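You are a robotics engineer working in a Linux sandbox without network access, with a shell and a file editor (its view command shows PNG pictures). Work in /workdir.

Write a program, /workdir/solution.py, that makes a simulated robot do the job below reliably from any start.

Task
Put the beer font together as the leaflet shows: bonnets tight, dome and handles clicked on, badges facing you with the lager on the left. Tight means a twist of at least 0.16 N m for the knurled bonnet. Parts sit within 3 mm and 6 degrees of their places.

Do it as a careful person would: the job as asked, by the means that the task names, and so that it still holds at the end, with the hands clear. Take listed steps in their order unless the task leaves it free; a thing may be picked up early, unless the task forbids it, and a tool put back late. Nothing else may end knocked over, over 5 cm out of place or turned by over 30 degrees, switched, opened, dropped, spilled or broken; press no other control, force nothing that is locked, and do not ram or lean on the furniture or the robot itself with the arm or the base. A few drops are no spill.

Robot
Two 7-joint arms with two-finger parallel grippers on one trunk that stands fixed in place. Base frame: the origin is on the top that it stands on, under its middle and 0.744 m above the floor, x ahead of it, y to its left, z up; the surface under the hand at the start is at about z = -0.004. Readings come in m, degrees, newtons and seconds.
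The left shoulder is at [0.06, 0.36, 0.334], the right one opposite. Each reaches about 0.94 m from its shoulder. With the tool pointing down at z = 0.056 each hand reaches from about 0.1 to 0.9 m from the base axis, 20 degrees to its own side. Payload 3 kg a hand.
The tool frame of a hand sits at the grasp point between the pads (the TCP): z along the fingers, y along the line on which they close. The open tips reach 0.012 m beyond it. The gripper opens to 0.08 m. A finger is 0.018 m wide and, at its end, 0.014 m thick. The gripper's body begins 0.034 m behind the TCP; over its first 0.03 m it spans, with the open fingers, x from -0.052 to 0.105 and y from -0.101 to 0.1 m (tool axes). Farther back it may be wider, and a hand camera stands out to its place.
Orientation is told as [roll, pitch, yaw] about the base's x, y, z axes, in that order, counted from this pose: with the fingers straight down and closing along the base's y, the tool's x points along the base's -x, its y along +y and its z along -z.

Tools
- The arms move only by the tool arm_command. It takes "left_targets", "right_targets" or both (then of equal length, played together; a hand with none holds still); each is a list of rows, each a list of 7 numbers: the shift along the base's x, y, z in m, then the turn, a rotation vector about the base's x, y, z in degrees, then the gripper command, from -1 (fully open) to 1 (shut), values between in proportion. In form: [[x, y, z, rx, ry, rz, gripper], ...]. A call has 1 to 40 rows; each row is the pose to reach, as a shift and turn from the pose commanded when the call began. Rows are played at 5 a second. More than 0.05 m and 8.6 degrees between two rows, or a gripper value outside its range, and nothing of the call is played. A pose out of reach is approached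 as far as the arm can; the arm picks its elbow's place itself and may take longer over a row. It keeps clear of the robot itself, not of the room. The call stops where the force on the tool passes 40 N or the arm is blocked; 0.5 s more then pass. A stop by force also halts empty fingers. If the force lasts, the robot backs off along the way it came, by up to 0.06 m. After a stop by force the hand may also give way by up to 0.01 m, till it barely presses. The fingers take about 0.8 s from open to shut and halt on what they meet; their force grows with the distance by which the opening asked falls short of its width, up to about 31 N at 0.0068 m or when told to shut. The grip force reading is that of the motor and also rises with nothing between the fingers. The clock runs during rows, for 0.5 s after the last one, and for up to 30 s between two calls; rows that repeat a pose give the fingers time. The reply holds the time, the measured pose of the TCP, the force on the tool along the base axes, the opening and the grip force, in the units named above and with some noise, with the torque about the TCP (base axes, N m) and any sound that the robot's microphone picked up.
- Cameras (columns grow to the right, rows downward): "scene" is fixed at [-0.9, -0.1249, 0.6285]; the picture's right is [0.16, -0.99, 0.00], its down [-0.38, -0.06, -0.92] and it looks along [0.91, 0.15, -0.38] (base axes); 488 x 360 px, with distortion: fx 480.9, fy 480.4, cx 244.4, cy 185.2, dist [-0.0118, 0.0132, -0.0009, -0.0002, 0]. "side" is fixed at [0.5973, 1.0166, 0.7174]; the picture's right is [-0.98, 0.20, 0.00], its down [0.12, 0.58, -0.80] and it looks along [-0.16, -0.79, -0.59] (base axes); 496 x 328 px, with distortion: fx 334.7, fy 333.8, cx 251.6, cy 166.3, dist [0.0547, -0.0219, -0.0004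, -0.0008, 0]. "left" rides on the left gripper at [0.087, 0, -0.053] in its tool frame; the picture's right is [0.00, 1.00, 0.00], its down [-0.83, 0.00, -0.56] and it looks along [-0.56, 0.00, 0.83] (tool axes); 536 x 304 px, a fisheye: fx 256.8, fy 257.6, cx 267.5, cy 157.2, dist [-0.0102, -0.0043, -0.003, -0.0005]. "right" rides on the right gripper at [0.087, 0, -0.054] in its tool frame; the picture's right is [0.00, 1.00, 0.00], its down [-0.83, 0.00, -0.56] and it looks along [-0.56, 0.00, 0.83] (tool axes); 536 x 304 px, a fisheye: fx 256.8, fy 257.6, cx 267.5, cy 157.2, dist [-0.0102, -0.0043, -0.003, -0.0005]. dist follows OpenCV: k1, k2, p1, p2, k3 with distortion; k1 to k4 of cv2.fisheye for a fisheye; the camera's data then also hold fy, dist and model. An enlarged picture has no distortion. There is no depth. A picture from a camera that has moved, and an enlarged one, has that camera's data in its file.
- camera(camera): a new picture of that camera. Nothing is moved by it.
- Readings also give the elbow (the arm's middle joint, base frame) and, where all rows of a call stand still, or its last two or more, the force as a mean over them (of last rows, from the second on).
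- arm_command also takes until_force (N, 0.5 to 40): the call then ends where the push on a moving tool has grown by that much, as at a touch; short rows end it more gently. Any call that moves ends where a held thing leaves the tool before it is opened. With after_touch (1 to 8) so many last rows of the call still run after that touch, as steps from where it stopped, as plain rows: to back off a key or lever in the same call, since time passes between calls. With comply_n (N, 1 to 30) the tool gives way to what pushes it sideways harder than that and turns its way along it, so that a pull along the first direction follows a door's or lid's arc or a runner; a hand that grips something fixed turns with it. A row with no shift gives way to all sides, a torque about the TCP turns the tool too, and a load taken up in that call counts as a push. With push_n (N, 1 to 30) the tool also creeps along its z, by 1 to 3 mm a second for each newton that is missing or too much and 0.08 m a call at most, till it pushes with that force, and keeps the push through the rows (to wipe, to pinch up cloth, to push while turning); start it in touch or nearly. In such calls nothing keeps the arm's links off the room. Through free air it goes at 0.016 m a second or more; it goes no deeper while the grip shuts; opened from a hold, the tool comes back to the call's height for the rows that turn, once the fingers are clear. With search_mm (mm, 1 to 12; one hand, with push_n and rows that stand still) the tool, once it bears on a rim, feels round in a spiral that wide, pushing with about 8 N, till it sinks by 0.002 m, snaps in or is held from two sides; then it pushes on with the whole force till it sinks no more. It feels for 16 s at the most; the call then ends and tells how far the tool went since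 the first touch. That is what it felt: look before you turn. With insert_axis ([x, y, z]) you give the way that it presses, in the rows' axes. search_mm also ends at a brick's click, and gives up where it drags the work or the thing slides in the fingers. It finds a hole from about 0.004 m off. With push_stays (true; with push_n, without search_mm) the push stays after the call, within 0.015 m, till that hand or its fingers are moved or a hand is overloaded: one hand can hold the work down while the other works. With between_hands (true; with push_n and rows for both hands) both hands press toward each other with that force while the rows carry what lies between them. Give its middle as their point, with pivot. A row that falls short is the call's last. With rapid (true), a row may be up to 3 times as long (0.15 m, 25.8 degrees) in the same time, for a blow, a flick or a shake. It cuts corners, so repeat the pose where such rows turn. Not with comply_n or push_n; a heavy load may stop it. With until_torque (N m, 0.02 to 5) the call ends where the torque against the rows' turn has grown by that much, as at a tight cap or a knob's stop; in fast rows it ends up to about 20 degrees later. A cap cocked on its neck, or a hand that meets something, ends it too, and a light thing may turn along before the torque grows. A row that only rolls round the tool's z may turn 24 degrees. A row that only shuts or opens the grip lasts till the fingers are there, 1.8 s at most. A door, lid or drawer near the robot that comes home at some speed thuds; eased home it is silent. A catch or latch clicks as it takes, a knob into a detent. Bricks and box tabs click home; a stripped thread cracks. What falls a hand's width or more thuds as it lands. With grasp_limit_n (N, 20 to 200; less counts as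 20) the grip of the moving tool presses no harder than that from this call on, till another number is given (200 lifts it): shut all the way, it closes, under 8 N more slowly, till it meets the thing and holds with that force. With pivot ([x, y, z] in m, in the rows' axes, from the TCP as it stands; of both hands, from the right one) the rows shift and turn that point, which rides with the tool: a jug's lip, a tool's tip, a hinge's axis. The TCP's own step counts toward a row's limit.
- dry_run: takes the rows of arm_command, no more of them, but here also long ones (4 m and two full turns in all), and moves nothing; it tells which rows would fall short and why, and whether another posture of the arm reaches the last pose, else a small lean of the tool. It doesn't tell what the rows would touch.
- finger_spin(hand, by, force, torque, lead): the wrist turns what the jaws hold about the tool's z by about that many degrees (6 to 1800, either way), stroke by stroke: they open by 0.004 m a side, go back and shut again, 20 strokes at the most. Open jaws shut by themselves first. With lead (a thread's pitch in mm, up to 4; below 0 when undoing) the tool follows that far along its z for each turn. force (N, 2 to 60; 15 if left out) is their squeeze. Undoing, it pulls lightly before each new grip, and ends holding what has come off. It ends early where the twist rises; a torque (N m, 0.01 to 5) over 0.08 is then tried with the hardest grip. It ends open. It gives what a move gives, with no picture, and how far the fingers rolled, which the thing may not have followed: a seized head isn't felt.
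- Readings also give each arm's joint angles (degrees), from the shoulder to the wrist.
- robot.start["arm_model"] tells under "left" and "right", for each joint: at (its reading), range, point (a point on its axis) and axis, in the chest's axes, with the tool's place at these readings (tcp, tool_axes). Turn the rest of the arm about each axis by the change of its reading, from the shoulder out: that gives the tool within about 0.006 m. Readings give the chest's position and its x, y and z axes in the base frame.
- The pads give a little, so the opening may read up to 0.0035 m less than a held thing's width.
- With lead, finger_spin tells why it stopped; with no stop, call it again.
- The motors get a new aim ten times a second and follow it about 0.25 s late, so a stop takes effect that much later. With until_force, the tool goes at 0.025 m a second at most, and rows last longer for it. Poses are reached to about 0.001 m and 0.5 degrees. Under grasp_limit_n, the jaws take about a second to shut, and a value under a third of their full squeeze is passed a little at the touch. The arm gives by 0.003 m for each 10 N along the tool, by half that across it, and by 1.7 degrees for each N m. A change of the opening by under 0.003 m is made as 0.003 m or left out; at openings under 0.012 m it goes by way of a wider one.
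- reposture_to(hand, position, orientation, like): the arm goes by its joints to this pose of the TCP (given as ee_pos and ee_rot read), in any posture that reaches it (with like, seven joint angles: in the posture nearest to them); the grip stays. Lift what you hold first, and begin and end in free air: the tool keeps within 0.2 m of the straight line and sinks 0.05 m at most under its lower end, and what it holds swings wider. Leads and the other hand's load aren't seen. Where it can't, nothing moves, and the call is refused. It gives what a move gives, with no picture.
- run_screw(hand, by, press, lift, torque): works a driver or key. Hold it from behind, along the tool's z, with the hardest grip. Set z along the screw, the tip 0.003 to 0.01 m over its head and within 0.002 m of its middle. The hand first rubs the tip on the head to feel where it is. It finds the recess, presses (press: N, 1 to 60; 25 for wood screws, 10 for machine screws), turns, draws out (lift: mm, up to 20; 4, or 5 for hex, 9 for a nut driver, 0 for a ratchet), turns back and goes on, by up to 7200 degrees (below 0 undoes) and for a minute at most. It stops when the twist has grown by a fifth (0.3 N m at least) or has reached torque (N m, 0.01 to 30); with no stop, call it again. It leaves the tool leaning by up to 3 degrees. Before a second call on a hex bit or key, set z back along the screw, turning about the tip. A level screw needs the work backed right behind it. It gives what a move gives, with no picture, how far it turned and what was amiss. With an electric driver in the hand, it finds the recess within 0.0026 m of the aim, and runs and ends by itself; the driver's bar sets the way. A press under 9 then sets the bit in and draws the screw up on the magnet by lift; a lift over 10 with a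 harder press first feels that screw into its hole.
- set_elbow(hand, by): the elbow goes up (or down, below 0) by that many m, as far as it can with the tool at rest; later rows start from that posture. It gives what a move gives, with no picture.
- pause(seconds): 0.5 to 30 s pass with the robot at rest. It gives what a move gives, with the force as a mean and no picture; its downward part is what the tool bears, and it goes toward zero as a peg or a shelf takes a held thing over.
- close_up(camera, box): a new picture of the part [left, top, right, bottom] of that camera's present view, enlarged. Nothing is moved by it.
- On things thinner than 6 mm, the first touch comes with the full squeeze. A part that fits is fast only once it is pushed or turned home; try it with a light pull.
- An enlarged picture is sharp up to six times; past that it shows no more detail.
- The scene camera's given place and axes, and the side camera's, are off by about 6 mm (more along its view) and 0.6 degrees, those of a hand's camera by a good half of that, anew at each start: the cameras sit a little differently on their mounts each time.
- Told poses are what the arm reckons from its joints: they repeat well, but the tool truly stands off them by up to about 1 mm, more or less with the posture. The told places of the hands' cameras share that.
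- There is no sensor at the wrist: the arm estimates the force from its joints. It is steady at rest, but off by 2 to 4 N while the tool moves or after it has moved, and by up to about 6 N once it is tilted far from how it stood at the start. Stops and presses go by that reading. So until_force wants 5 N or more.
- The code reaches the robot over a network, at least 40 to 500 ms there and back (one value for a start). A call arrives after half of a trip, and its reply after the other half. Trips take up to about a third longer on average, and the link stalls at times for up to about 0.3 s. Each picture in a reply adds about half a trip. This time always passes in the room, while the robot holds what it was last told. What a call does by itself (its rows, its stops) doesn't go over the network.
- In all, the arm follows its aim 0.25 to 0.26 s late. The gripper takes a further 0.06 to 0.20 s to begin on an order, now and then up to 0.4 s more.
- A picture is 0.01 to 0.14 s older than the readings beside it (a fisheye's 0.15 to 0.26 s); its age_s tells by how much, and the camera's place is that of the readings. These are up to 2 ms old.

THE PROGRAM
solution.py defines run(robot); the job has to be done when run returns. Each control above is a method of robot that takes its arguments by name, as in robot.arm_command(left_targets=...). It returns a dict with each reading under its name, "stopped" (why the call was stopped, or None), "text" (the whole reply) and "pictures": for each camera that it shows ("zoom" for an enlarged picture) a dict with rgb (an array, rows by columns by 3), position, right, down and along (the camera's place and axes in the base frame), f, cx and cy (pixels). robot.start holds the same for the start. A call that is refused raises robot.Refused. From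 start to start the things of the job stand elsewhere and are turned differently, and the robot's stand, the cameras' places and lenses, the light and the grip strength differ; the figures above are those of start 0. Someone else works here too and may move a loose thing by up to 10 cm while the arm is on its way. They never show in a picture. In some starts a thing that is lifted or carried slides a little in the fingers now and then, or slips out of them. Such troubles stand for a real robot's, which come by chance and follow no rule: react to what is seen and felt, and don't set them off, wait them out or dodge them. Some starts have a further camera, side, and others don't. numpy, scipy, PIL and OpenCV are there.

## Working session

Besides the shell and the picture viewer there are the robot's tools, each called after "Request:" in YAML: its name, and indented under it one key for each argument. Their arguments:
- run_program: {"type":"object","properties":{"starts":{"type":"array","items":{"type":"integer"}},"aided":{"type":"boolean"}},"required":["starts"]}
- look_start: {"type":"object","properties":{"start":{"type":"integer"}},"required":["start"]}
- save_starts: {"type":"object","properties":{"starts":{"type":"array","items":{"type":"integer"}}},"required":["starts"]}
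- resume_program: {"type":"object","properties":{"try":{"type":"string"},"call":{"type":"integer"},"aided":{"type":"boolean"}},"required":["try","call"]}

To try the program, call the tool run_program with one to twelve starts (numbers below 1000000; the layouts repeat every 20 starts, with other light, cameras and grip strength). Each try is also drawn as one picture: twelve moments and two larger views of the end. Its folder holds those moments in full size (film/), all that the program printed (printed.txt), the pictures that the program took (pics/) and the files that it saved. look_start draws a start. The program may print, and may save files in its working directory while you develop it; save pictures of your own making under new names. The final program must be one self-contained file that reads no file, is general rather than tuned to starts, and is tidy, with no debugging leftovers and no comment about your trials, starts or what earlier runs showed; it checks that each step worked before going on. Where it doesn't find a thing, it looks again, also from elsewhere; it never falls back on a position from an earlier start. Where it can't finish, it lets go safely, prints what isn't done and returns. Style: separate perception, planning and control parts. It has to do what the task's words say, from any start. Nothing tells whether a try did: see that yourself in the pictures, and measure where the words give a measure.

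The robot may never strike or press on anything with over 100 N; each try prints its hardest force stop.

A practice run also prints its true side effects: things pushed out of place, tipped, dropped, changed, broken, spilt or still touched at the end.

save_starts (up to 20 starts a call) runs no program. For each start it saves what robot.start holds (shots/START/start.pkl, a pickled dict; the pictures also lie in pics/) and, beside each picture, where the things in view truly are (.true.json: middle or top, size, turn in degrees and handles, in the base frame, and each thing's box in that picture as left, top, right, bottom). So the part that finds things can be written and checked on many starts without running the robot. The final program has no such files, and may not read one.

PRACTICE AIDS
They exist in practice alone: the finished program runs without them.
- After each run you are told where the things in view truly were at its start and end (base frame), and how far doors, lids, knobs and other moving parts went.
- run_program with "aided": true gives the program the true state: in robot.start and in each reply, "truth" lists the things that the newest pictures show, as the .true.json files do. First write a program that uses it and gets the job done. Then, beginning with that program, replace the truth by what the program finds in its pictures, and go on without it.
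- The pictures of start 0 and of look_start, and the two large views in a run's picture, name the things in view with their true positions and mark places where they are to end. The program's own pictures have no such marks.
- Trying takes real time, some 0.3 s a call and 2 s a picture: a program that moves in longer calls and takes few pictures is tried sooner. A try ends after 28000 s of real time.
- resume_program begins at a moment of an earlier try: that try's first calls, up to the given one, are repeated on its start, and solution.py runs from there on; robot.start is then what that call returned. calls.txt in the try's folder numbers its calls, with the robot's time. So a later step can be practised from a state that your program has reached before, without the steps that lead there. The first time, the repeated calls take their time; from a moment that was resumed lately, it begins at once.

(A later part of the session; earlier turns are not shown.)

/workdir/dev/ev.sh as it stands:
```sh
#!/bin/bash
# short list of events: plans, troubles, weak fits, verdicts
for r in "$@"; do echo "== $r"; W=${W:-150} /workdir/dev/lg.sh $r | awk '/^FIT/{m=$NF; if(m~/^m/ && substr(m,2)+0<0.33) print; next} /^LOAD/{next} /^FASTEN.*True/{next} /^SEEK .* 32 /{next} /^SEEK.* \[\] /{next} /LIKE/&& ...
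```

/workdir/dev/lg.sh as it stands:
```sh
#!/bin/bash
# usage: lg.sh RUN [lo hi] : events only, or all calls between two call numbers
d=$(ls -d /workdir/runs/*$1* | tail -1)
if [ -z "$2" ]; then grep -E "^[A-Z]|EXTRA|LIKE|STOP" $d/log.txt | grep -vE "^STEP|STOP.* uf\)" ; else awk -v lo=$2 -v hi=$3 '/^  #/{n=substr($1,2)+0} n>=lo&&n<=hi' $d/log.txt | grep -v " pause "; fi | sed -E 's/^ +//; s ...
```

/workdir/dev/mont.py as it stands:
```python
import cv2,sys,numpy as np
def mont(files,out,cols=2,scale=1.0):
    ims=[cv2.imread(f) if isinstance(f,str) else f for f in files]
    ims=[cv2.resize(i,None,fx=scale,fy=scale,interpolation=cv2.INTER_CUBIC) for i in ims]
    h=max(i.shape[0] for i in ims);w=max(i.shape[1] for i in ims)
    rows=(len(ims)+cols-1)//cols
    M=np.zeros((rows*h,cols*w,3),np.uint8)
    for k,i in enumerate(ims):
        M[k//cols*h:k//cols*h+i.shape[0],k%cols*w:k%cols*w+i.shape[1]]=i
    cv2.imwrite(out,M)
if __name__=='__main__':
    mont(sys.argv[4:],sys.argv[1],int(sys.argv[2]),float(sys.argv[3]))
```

```bash
cd /workdir; ls runs/026_start13; W=220 M=1 dev/lg.sh 026_start13 138 185 | head -70; cat dev/vw.py
```

```text
calls.txt
f1.jpg
f10.jpg
f11.jpg
f12.jpg
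f13.jpg
f14.jpg
f15.jpg
f16.jpg
f17.jpg
f18.jpg
f19.jpg
f2.jpg
f20.jpg
f21.jpg
f3.jpg
f4.jpg
f5.jpg
f6.jpg
f7.jpg
f8.jpg
f9.jpg
film
film.png
fits.pkl
log.txt
pics
printed.txt
scene1017.pkl
scene1100.pkl
scene138.pkl
scene299.pkl
scene322.pkl
scene350.pkl
scene571.pkl
scene66.pkl
scene796.pkl
scene94.pkl
seek1005_grid.pkl
seek1017_grid.pkl
seek1031_grid.pkl
seek1073_grid.pkl
seek1088_grid.pkl
seek1100_grid.pkl
seek205_grid.pkl
seek247_grid.pkl
seek262_grid.pkl
seek275_grid.pkl
seek287_grid.pkl
seek299_grid.pkl
seek365_grid.pkl
seek407_grid.pkl
seek422_grid.pkl
seek434_grid.pkl
seek446_grid.pkl
seek458_grid.pkl
seek471_grid.pkl
seek483_grid.pkl
seek496_grid.pkl
seek508_grid.pkl
seek523_grid.pkl
seek535_grid.pkl
seek547_grid.pkl
seek559_grid.pkl
seek571_grid.pkl
seek585_grid.pkl
seek627_grid.pkl
seek639_grid.pkl
seek652_grid.pkl
seek664_grid.pkl
seek66_bonn.pkl
seek66_cide.pkl
seek66_dome.pkl
seek66_grid.pkl
seek66_hand.pkl
seek66_lage.pkl
seek66_pist.pkl
seek66_seal.pkl
seek66_tray.pkl
seek676_grid.pkl
seek689_grid.pkl
seek701_grid.pkl
seek716_grid.pkl
seek730_grid.pkl
seek744_grid.pkl
seek758_grid.pkl
seek772_grid.pkl
seek784_grid.pkl
seek796_grid.pkl
seek810_grid.pkl
seek852_grid.pkl
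seek867_grid.pkl
seek879_grid.pkl
seek891_grid.pkl
seek903_grid.pkl
seek916_grid.pkl
seek928_grid.pkl
seek941_grid.pkl
seek954_grid.pkl
seek969_grid.pkl
seek981_grid.pkl
seek993_grid.pkl
solution.py
state138.pkl
state66.pkl
texts.txt
truth.txt
views.pkl
#139 r 3x[0.0,0.0,0.0] [192.0,156.8,81.1] F [0.2,0.1,-0.8] w 29.6 0.0 M [-0.05,0.13,-0.05] R [-0.5,0.1,96.2] 
#140 repos r [192.3,156.7,221.5] F [0.2,-0.4,-2.0] w 29.6 0.0 [73,6,2,129,-1,45,-20] M [0.1,-0.05,-0.15] R [-0.5,0.0,96.2] 
#141 repos r [210.7,69.3,218.7] F [1.3,-2.1,-2.0] w 29.6 0.0 [69,0,0,135,7,57,3] M [0.13,0.19,-0.08] R [4.6,12.4,61.6] 
#142 repos r [199.0,-6.9,85.2] F [0.5,-1.0,-1.0] w 29.6 0.0 [61,12,2,144,21,48,19] M [0.02,0.02,-0.1] R [0.0,27.5,26.3] 
#146 r 5x[-20.6,-10.8,-44.2] uf=12 [178.0,-18.6,41.5] F [0.0,-0.5,-1.3] w 29.6 0.2 M [0.06,-0.03,-0.04] R [0.0,27.4,26.5] 
FIT9 inspect grid [1.57 0.93 -2.03] [0.32 0.52 0.16] s1.000 g0.14>0.60 m0.64
#150 r 1x[-0.6,1.0,2.3] [177.9,-17.2,43.5] F [1.3,-0.7,-1.1] w 29.6 0.0 M [0.04,-0.01,-0.13] R [-0.3,27.9,26.5] 
#151 r 8x[-15.0,-7.7,-31.8] uf=7 [163.2,-24.6,11.8] F [0.9,-0.4,-0.6] w 29.6 0.0 M [-0.07,-0.03,-0.05] R [-0.3,27.9,26.5] 
#152 r 3x[0.0,0.0,0.0] grasp_limit_n=200 [163.3,-24.6,11.8] F [0.8,-0.4,-0.4] w 14.6 35.1 M [-0.05,-0.05,-0.06] R [-0.2,27.8,26.5] 
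#153 r 4x[0.2,0.3,35.0] [162.7,-24.9,46.5] F [-0.1,-1.2,-3.0] w 14.6 34.8 M [0.06,-0.09,-0.25] R [-0.3,27.9,26.5] 
#154 r 4x[16.6,8.5,35.4] [180.3,-16.5,82.6] F [0.4,-1.3,-1.7] w 14.6 34.4 M [-0.04,0.12,-0.14] R [-0.3,27.9,26.4] 
FIT10 check_load grid [-0.01 0.56 -0.02] [-0.19 0.14 0.16] s1.001 g0.31>0.60 m0.60
LOAD T[0.4 -0.6 -0.7] tilt 0/0
#158 repos r [207.2,87.3,391.8] F [1.2,-2.0,-1.6] w 14.6 35.4 [92,-20,-11,134,-35,63,-89] M [0.21,0.06,-0.19] R [-0.2,27.6,-173.6] 
#159 repos r [207.2,87.2,141.4] F [0.3,-0.7,-2.2] w 14.6 34.9 [86,6,-11,145,-56,30,-62] M [0.15,-0.03,-0.08] R [-0.4,27.8,-173.4] 
#160 repos r [231.8,163.1,91.7] F [1.2,-1.7,-2.1] w 14.6 34.7 [87,24,-13,129,-52,27,-64] M [0.14,0.02,0.08] R [-0.3,27.9,-173.5] 
#164 r 5x[40.1,4.4,-30.5] uf=12 [272.4,167.2,61.0] F [1.3,-1.2,-3.2] w 14.6 35.1 M [0.09,0.09,-0.04] R [-0.3,27.9,-173.6] 
FIT11 font_near font [0.7 0.64 -1.03] [0. 0. -0.01] s1.000 g0.27>0.74 
FIT12 check_load grid [0.13 0.27 0.46] [0.24 0.09 0.08] s1.002 g0.38>0.41 m0.41
LOAD T[-1.2 1.1 -0.8] tilt 0/0
#170 r 2x[-0.1,-0.3,-14.4] uf=12 [272.4,167.1,46.6] F [0.3,-1.1,-1.4] w 14.6 34.6 M [0.01,0.04,-0.08] R [0.5,27.9,-173.2] 
#171 r 10x[0.0,0.0,-23.9] uf=7 [271.8,168.0,37.7] F [0.5,-0.2,-0.3] w 14.6 35.2 M [0.11,0.17,-0.12] R [0.4,27.9,-173.3] STOP row 6 (right uf) 
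ENTER drip grid True [0.23 0.77 2.8] T[0.3 1.5 -0.5] tilt 5/0
FASTEN drip grid True
#172 r 3x[0.0,0.0,0.0] [272.7,167.3,37.4] F [1.3,-0.2,-1.4] w 29.6 0.0 M [0.01,0.07,-0.18] R [0.4,27.9,-173.2] 
#173 r 4x[-15.3,-2.6,30.6] [256.7,164.0,68.4] F [1.2,-1.8,-1.5] w 29.6 0.1 M [0.23,0.17,-0.01] R [0.0,27.6,-173.4] 
#177 r 5x[-39.8,-4.4,30.0] [216.9,160.2,98.6] F [1.5,-0.5,-1.6] w 29.6 0.1 M [0.14,0.05,-0.03] R [0.0,27.6,-173.4] 
FIT13 seen_on_seat grid [4.43 1.37 -7.43] [0.69 -1. 0.52] s1.000 g0.00>0.20 m0.20
SEEN drip grid (False,([0.32,-1.24,8.77]),'T[-0.2 2.6 -6.4] tilt 5/1')
MEND grid right 1.12 0.6989738004064208
#181 r 3x[0.0,0.0,0.0] [217.1,160.3,98.5] F [1.4,-0.5,-1.5] w 29.6 0.1 M [0.14,0.04,-0.03] R [0.0,27.6,-173.5] 
#182 repos r [232.3,162.0,110.6] F [0.2,-0.7,-1.7] w 29.6 0.1 [85,21,-10,130,-52,29,-65] M [0.02,-0.03,-0.09] R [0.0,28.2,-173.5] 
import sys,glob,pickle,cv2,numpy as np
from mont import mont
def views(run):
    import lib,__main__
    for k in dir(lib):
        if not hasattr(__main__,k): setattr(__main__,k,getattr(lib,k))
    D={};f=open(sorted(glob.glob(f'/workdir/runs/*{run}*/views.pkl'))[-1],'rb')
    while True:
        try: n,j,p=pickle.load(f)
        except EOFError: return D
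        D[n]=dict(p,jpg=j)
if __name__=='__main__':
    run,cols,size,*ns=sys.argv[1:];D=views(run);size=int(size);ims=[];d=sorted(glob.glob(f'/workdir/runs/*{run}*'))[-1]
    for a in ns:
        if a[0]=='f': L=[(a,cv2.imread(f'{d}/{a}.jpg'))];L=[(a,x) for x in np.array_split(L[0][1],max(1,round(L[0][1].shape[1]/L[0][1].shape[0])),1)]
        else:
            lo,hi=(a.split('-')*2)[:2];L=[(n,cv2.imdecode(D[n]['jpg'],1)[::-1,::-1,::-1]) for n in D if int(lo)<=n<=int(hi)]
        for n,im in L:
            k=size/max(im.shape[:2]);im=cv2.resize(im,None,fx=k,fy=k,interpolation=cv2.INTER_AREA);cv2.putText(im,str(n),(3,14),0,.5,(255,0,255),1);ims.append(im)
    mont(ims,'/workdir/v/a.png',int(cols))
```

```bash
cd /workdir/dev; python vw.py 026_start13 3 520 165-169 174-176 178-180; grep -i -E "grid|tray|font" ../runs/026_start13/truth.txt | head -8 | cut -c1-300
```

```text
1 [{'name': 'steel drip tray', 'centre': [0.218, 0.549, 0.002], 'size': [0.178, 0.089, 0.024], 'yaw': 53.0, 'tilt': 0, 'foot_top_z': [-0.01, 0.014]}, {'name': 'black drip grid', 'centre': [0.161, -0.026, 0.0], 'size': [0.17, 0.081, 0.02], 'yaw': 116.0, 'tilt': 0, 'foot_top_z': [-0.01, 0.01]}, {'name
2 [{'name': 'steel drip tray', 'centre': [0.218, 0.549, 0.002], 'size': [0.178, 0.089, 0.024], 'yaw': 53.0, 'tilt': 0, 'foot_top_z': [-0.01, 0.014]}, {'name': 'black drip grid', 'centre': [0.161, -0.026, 0.0], 'size': [0.17, 0.081, 0.02], 'yaw': 116.0, 'tilt': 0, 'foot_top_z': [-0.01, 0.01]}, {'name
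3 [{'name': 'steel drip tray', 'centre': [0.218, 0.549, 0.002], 'size': [0.178, 0.089, 0.024], 'yaw': 53.0, 'tilt': 0, 'foot_top_z': [-0.01, 0.014]}, {'name': 'black drip grid', 'centre': [0.161, -0.026, 0.0], 'size': [0.17, 0.081, 0.02], 'yaw': 116.0, 'tilt': 0, 'foot_top_z': [-0.01, 0.01]}, {'name
4 [{'name': 'steel drip tray', 'centre': [0.218, 0.549, 0.002], 'size': [0.178, 0.089, 0.024], 'yaw': 53.0, 'tilt': 0, 'foot_top_z': [-0.01, 0.014]}, {'name': 'black drip grid', 'centre': [0.161, -0.026, 0.0], 'size': [0.17, 0.081, 0.02], 'yaw': 116.0, 'tilt': 0, 'foot_top_z': [-0.01, 0.01]}, {'name
5 [{'name': 'steel drip tray', 'centre': [0.218, 0.549, 0.002], 'size': [0.178, 0.089, 0.024], 'yaw': 53.0, 'tilt': 0, 'foot_top_z': [-0.01, 0.014]}, {'name': 'black drip grid', 'centre': [0.161, -0.026, 0.0], 'size': [0.17, 0.081, 0.02], 'yaw': 116.0, 'tilt': 0, 'foot_top_z': [-0.01, 0.01]}, {'name
6 [{'name': 'steel drip tray', 'centre': [0.218, 0.549, 0.002], 'size': [0.178, 0.089, 0.024], 'yaw': 53.0, 'tilt': 0, 'foot_top_z': [-0.01, 0.014]}, {'name': 'black drip grid', 'centre': [0.161, -0.026, 0.0], 'size': [0.17, 0.081, 0.02], 'yaw': 116.0, 'tilt': 0, 'foot_top_z': [-0.01, 0.01]}, {'name
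7 [{'name': 'steel drip tray', 'centre': [0.218, 0.549, 0.002], 'size': [0.178, 0.089, 0.024], 'yaw': 53.0, 'tilt': 0, 'foot_top_z': [-0.01, 0.014]}, {'name': 'black drip grid', 'centre': [0.161, -0.026, 0.0], 'size': [0.17, 0.081, 0.02], 'yaw': 116.0, 'tilt': 0, 'foot_top_z': [-0.01, 0.01]}, {'name
8 [{'name': 'steel drip tray', 'centre': [0.218, 0.549, 0.002], 'size': [0.178, 0.089, 0.024], 'yaw': 53.0, 'tilt': 0, 'foot_top_z': [-0.01, 0.014]}, {'name': 'black drip grid', 'centre': [0.161, -0.026, 0.0], 'size': [0.17, 0.081, 0.02], 'yaw': 116.0, 'tilt': 0, 'foot_top_z': [-0.01, 0.01]}, {'name
```

View /workdir/v/a.png

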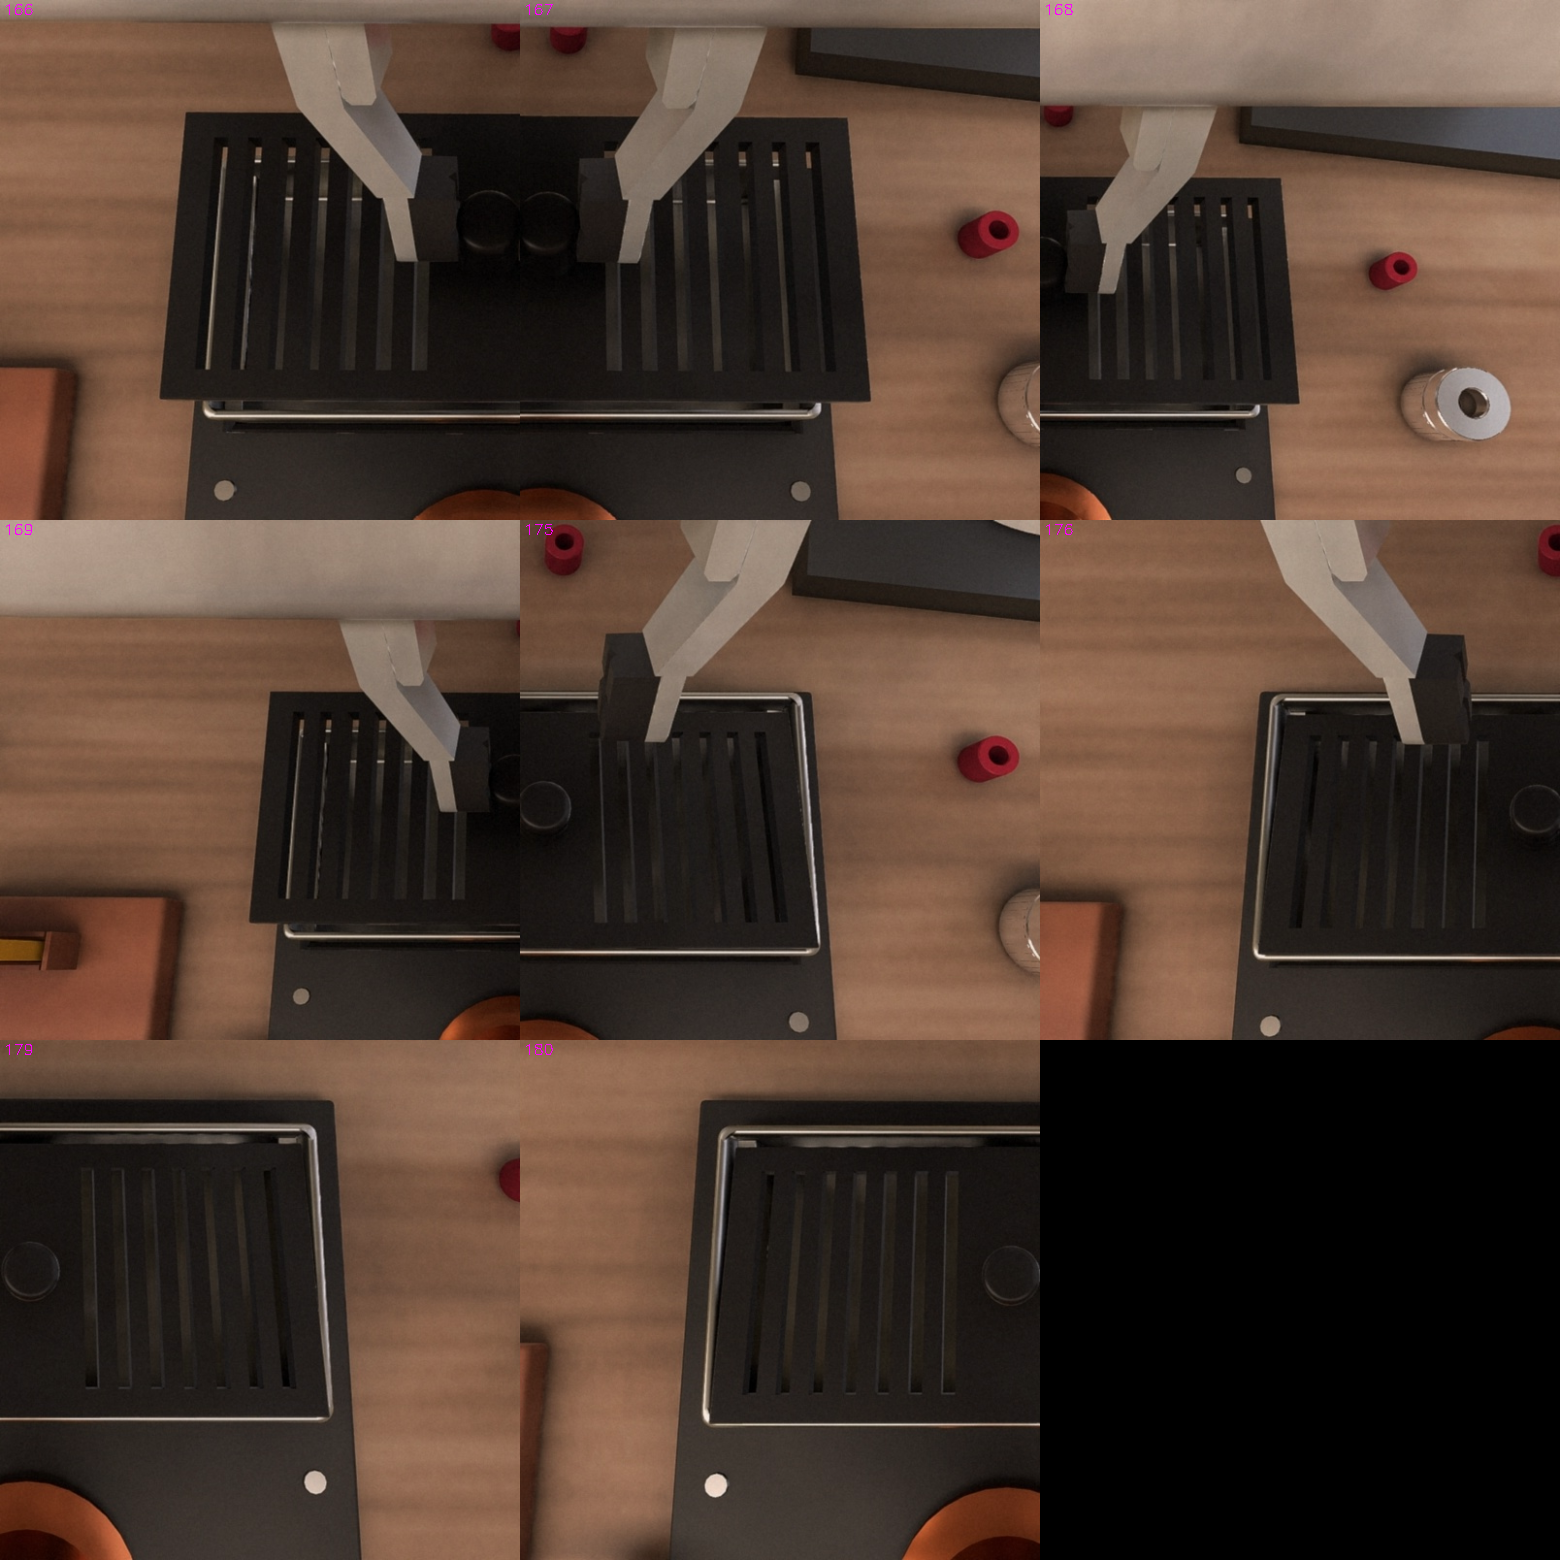

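```bash
cd /workdir; grep -h "ENTER drip" runs/0[12]*/log.txt | cut -c1-120 | tail -24; dev/ev.sh 026_start14 | head -70
```

```text
ENTER drip tray True [0.16 0.06 0.62] true-belief [-0.6 -2.5  1.9] tilt 1/0
ENTER drip grid True [-0.2   1.33 -1.15] true-belief [0.2 0.7 0.5] tilt 0/1
ENTER drip tray True [ 0.55  1.75 -2.2 ] true-belief [-0.9 -2.6  1.3] tilt 1/1
ENTER drip grid True [-0.27  0.3  -0.17] true-belief [-0.3  0.2 -0.3] tilt 0/0
ENTER drip tray True [-0.69  0.25 -2.15] true-belief [0.5 1.2 2. ] tilt 0/0
ENTER drip grid False [ 0.12  0.2  29.95] true-belief [-0.5 -0.4  1.6] tilt 1/0
ENTER drip grid False [ 1.06  1.06 30.5 ] true-belief [-0.6 -0.2  2. ] tilt 1/0
ENTER drip grid True [-0.28 -0.16  3.6 ] true-belief [-0.6 -0.2  0.7] tilt 1/1
ENTER drip tray True [-0.36 -0.13 -0.5 ] true-belief [-0.5 -0.5  1. ] tilt 0/0
ENTER drip tray True [2.66 0.95 1.34] true-belief [-3.6  0.6 -0.9] tilt 0/1
ENTER drip grid True [ 0.2  -0.17 -0.84] true-belief [-0.5 -0.2  1. ] tilt 0/0
ENTER drip tray True [ 0.    0.64 -1.8 ] true-belief [0.5 0.2 0.7] tilt 0/0
ENTER drip grid True [0.23 0.77 2.8 ] true-belief [ 0.3  1.5 -0.5] tilt 5/0
ENTER drip tray True [-0.14  0.58  2.29] true-belief [-0.3  0.1 -0.9] tilt 2/0
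ENTER drip grid True [ 0.58 -0.25  4.34] true-belief [-0.6 -0.5  0.6] tilt 2/0
ENTER drip tray True [-0.01 -0.48 -0.49] true-belief [-0.9  0.9  1.7] tilt 1/0
ENTER drip grid True [-2.14  1.55 -1.29] true-belief [-0.7  0.1  1.3] tilt 0/1
== 026_start14
SHIFT tray 5.509531438848767 (left,(1.5),[0.49,0.,-0.])
CHOOSE @66 drip tray (left,tilt,45,1.5,0.59,0.017) 13s
FIT1 inspect tray [-6.15 -1.07 1.21] [0.49 0.03 0.23] s1.000 g0.03>0.32 m0.32
SETBACK the fingers meet something
SHIFT tray 5.685378118895746 (right,(1.0),[0.52,0.,-0.])
CHOOSE @81 drip tray (right,tilt,30,1.0,1.12,0.017) 12s
SETBACK the tray lies otherwise than it seemed
SHIFT tray inf None
CHOOSE @94 drip tray None 1s
SHIFT bonnet 2.8965102539080956 (right,0.0,[0.49,-0.06,-0.])
SHIFT tray inf None
CHOOSE @119 drip tray None 1s
SHIFT dome 6.946612695650066 (right,3.75,[0.55,0.06,-0.])
SHIFT tray inf None
CHOOSE @145 drip tray None 1s
SETBACK the tray is out of reach where it seems to be
SEEK tray 8 [(0.26,[246.0,366.0,6.0],1.0)] 6s
SEEK tray 24 [(0.28,[247.0,366.0,8.0],1.0)] 21s
SEEK tray 8 [(0.26,[247.0,366.0,10.0],1.0)] 5s
SEEK tray 8 [(0.27,[246.0,366.0,7.0],1.0)] 4s
SEEK tray 8 [(0.25,[206.0,398.0,13.0],1.0)] 4s
SEEK tray 8 [(0.01,[540.0,590.0,10.0],1.0)] 3s
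SEEK tray 8 [(0.14,[613.0,239.0,12.0],1.0)] 5s
SEEK tray 8 [(0.11,[242.0,81.0,9.0],1.0)] 9s
SEEK tray 8 [(0.04,[43.0,47.0,-1.0],1.0)] 7s
SEEK tray 8 [(0.01,[462.0,-116.0,4.0],1.0)] 7s
SEEK tray 8 [(0.08,[400.0,-190.0,16.0],1.0)] 5s
SEEK tray 8 [(0.03,[-49.0,-216.0,7.0],1.0)] 6s
SEEK tray 8 [(0.05,[596.0,-241.0,2.0],1.0)] 4s
SEEK tray 8 [(0.17,[367.0,-598.0,3.0],1.0)] 5s
SEEK tray 8 [(0.15,[458.0,-592.0,8.0],1.0)] 5s
SHIFT tray 6.553333301575972 (left,(1.5),[0.31,0.36,-0.])
CHOOSE @366 drip tray (left,tilt,45,1.5,0.62,0.017) 12s
FIT9 inspect tray [-5.17 -0.06 -5.04] [-0.13 0.27 -0.46] s1.000 g0.26>0.31 m0.32
SETBACK the fingers meet something
SHIFT tray 7.105393131190052 (right,(1.0),[0.31,0.36,-0.])
CHOOSE @381 drip tray (left,tilt,0,-0.0,2.7,0.017) 15s
SETBACK the tray lies otherwise than it seemed
SHIFT tray 7.293633542926795 (right,(1.0),[0.31,0.36,-0.])
CHOOSE @390 drip tray (right,tilt,30,1.0,1.26,0.017) 15s
CHOOSE @422 drip tray (right,tilt,0,-0.0,1.52,0.017) 1s
SETBACK the right arm finds no way
FIT17 check_load tray [-0.01 0.22 -0.25] [-0.17 -0.06 0.02] s1.001 g0.26>0.31 m0.31
CHOOSE @451 drip tray (right,tilt,0,-0.0,1.55,0.017) 1s
SETBACK the right arm finds no way
CHOOSE @479 drip tray (right,tilt,0,-0.0,1.41,0.017) 8s
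ENTER drip tray True [-0.14 0.58 2.29] T[-0.3 0.1 -0.9]
SEEN drip tray (True,[-0.33,0.63,-0.15],T[0.7 0.1 0.4])
CHOOSE @520 drip grid (right,tilt,-18,1.44,2.64,0.029) 12s
ENTER drip grid True [0.58 -0.25 4.34] T[-0.6 -0.5 0.6]
SEEN drip grid (False,[-2.77,-0.45,6.26],T[2.6 -0.7 -3.2])
MEND grid right 1.12 1.1030396740068174
SEEN drip grid (False,[1.38,-0.27,7.44],T[-0.6 -0.3 -4.1])
SETBACK the drip grid is not in its place
CHOOSE @571 drip grid (right,tilt,40,1.6,0.2,0.029) 3s
#584 r 5x[-25.8,2.4,30.5] [220.3,100.1,107.2] F [1.7,-0.7,-0.4] w 0.0 24.5  STOP row 4 (right hand): the held thing left the tool; the commanded pose 
SETBACK stopped in row 4 (right hand): the held thing left the tool; the commanded pose is now the measured one
SETBACK the grid has slipped out of the fingers
```

```bash
cd /workdir; W=200 M=1 dev/lg.sh 026_start14 66 94 | grep -v SEEK; cd dev; python vw.py 026_start14 3 500 f1 f2 | head
```

```text
#67 l 3x[0.0,0.0,0.0] [267.5,83.0,274.1] F [0.4,0.2,0.5] w 17.0 0.0 M [0.04,0.14,0.2] R [-0.2,-0.2,-59.9] 
#68 repos l [354.4,248.2,310.4] F [0.6,0.4,-2.3] w 17.0 0.1 [22,-26,0,146,-1,82,-5] M [-0.12,-0.02,0.2] R [-0.8,22.1,-27.2] 
#69 repos l [308.4,413.5,80.8] F [2.5,1.0,0.0] w 17.0 0.0 [-9,11,-1,151,-4,63,-2] M [-0.24,-0.03,0.23] R [-0.1,44.8,4.5] 
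#73 l 5x[-34.6,-3.0,-35.4] uf=12 [273.9,410.4,45.3] F [3.7,0.9,-1.2] w 17.0 0.0 M [-0.17,0.13,0.12] R [-0.1,44.7,4.5] 
FIT1 inspect tray [-6.15 -1.07 1.21] [0.49 0.03 0.23] s1.000 g0.03>0.32 m0.32
#77 l 3x[0.0,0.0,0.0] [274.1,410.4,45.4] F [3.8,1.2,-1.9] w 5.9 0.1 M [-0.25,0.19,0.13] R [-0.1,45.2,4.5] 
#78 l 1x[3.5,-0.4,-5.6] [278.1,410.0,39.3] F [2.2,2.4,-2.2] w 5.9 0.1 M [-0.5,0.11,0.3] R [-0.8,45.2,3.9] 
#79 l 8x[-25.3,-2.4,-25.5] uf=7 [263.6,408.4,24.8] F [3.5,0.1,0.3] w 5.9 0.1 M [-0.27,-0.02,0.08] R [-0.8,45.2,4.0] STOP row 7 (left uf) 
#80 l 1x[0.0,0.0,1.0] [263.6,408.0,25.9] F [3.9,0.4,0.9] w 5.9 0.2 M [-0.28,-0.06,0.04] R [-0.8,45.2,4.0] 
SETBACK the fingers meet something
#81 l 3x[10.2,2.1,19.6] [273.5,410.9,45.8] F [2.0,0.9,-1.9] w 5.9 0.1 M [-0.45,0.01,0.09] R [-0.8,44.8,4.0] 
SHIFT tray 5.685378118895746 ('right',(1.0),([0.52,0. ,-0.]))
CHOOSE @81 drip tray ('right','tilt',30,1.0,1.12,0.017) 12s
#82 r 3x[0.0,0.0,0.0] [146.5,-847.3,467.7] F [0.1,-0.9,0.2] w 16.3 0.0 M [0.16,0.1,0.04] R [-0.1,0.2,-80.0] 
#83 repos l [144.9,847.6,468.0] F [0.4,1.3,-2.0] w 5.9 0.0 [-81,-12,0,112,0,80,0] M [-0.2,0.05,0.03] R [-0.2,0.0,80.0] 
#84 repos r [503.3,-741.4,462.8] F [0.5,-0.7,-0.3] w 16.3 0.1 [-46,8,5,89,1,89,15] M [0.07,0.12,0.07] R [0.2,5.1,-56.1] 
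#85 repos r [641.3,41.7,343.1] F [-0.1,-1.7,-0.4] w 16.3 0.0 [19,43,20,54,3,96,48] M [0.12,-0.03,0.03] R [2.6,19.6,-12.2] 
#86 repos r [299.7,328.9,149.2] F [1.4,-0.4,-1.0] w 16.3 0.1 [50,60,26,57,3,81,61] M [0.11,0.27,0.04] R [-0.7,30.0,4.5] 
#87 repos r [300.1,329.5,90.3] F [-0.9,-0.7,-0.9] w 16.3 0.0 [51,65,25,56,3,77,60] M [0.1,-0.04,-0.04] R [-0.5,30.1,4.6] 
#91 r 5x[-24.9,-3.5,-43.8] uf=12 [275.5,325.5,46.1] F [0.5,-1.5,-1.3] w 16.3 0.1 M [0.28,0.05,-0.01] R [-1.1,30.0,4.2] 
FIT2 inspect tray [5.37 5.18 7.33] [-0.61 0.11 -0.32] s1.000 g0.09>0.43 m0.37
SETBACK the tray lies otherwise than it seemed
SHIFT tray inf None
CHOOSE @94 drip tray None 1s
SHIFT bonnet 2.8965102539080956 ('right',0.0,([0.49,-0.06,-0.]))
```

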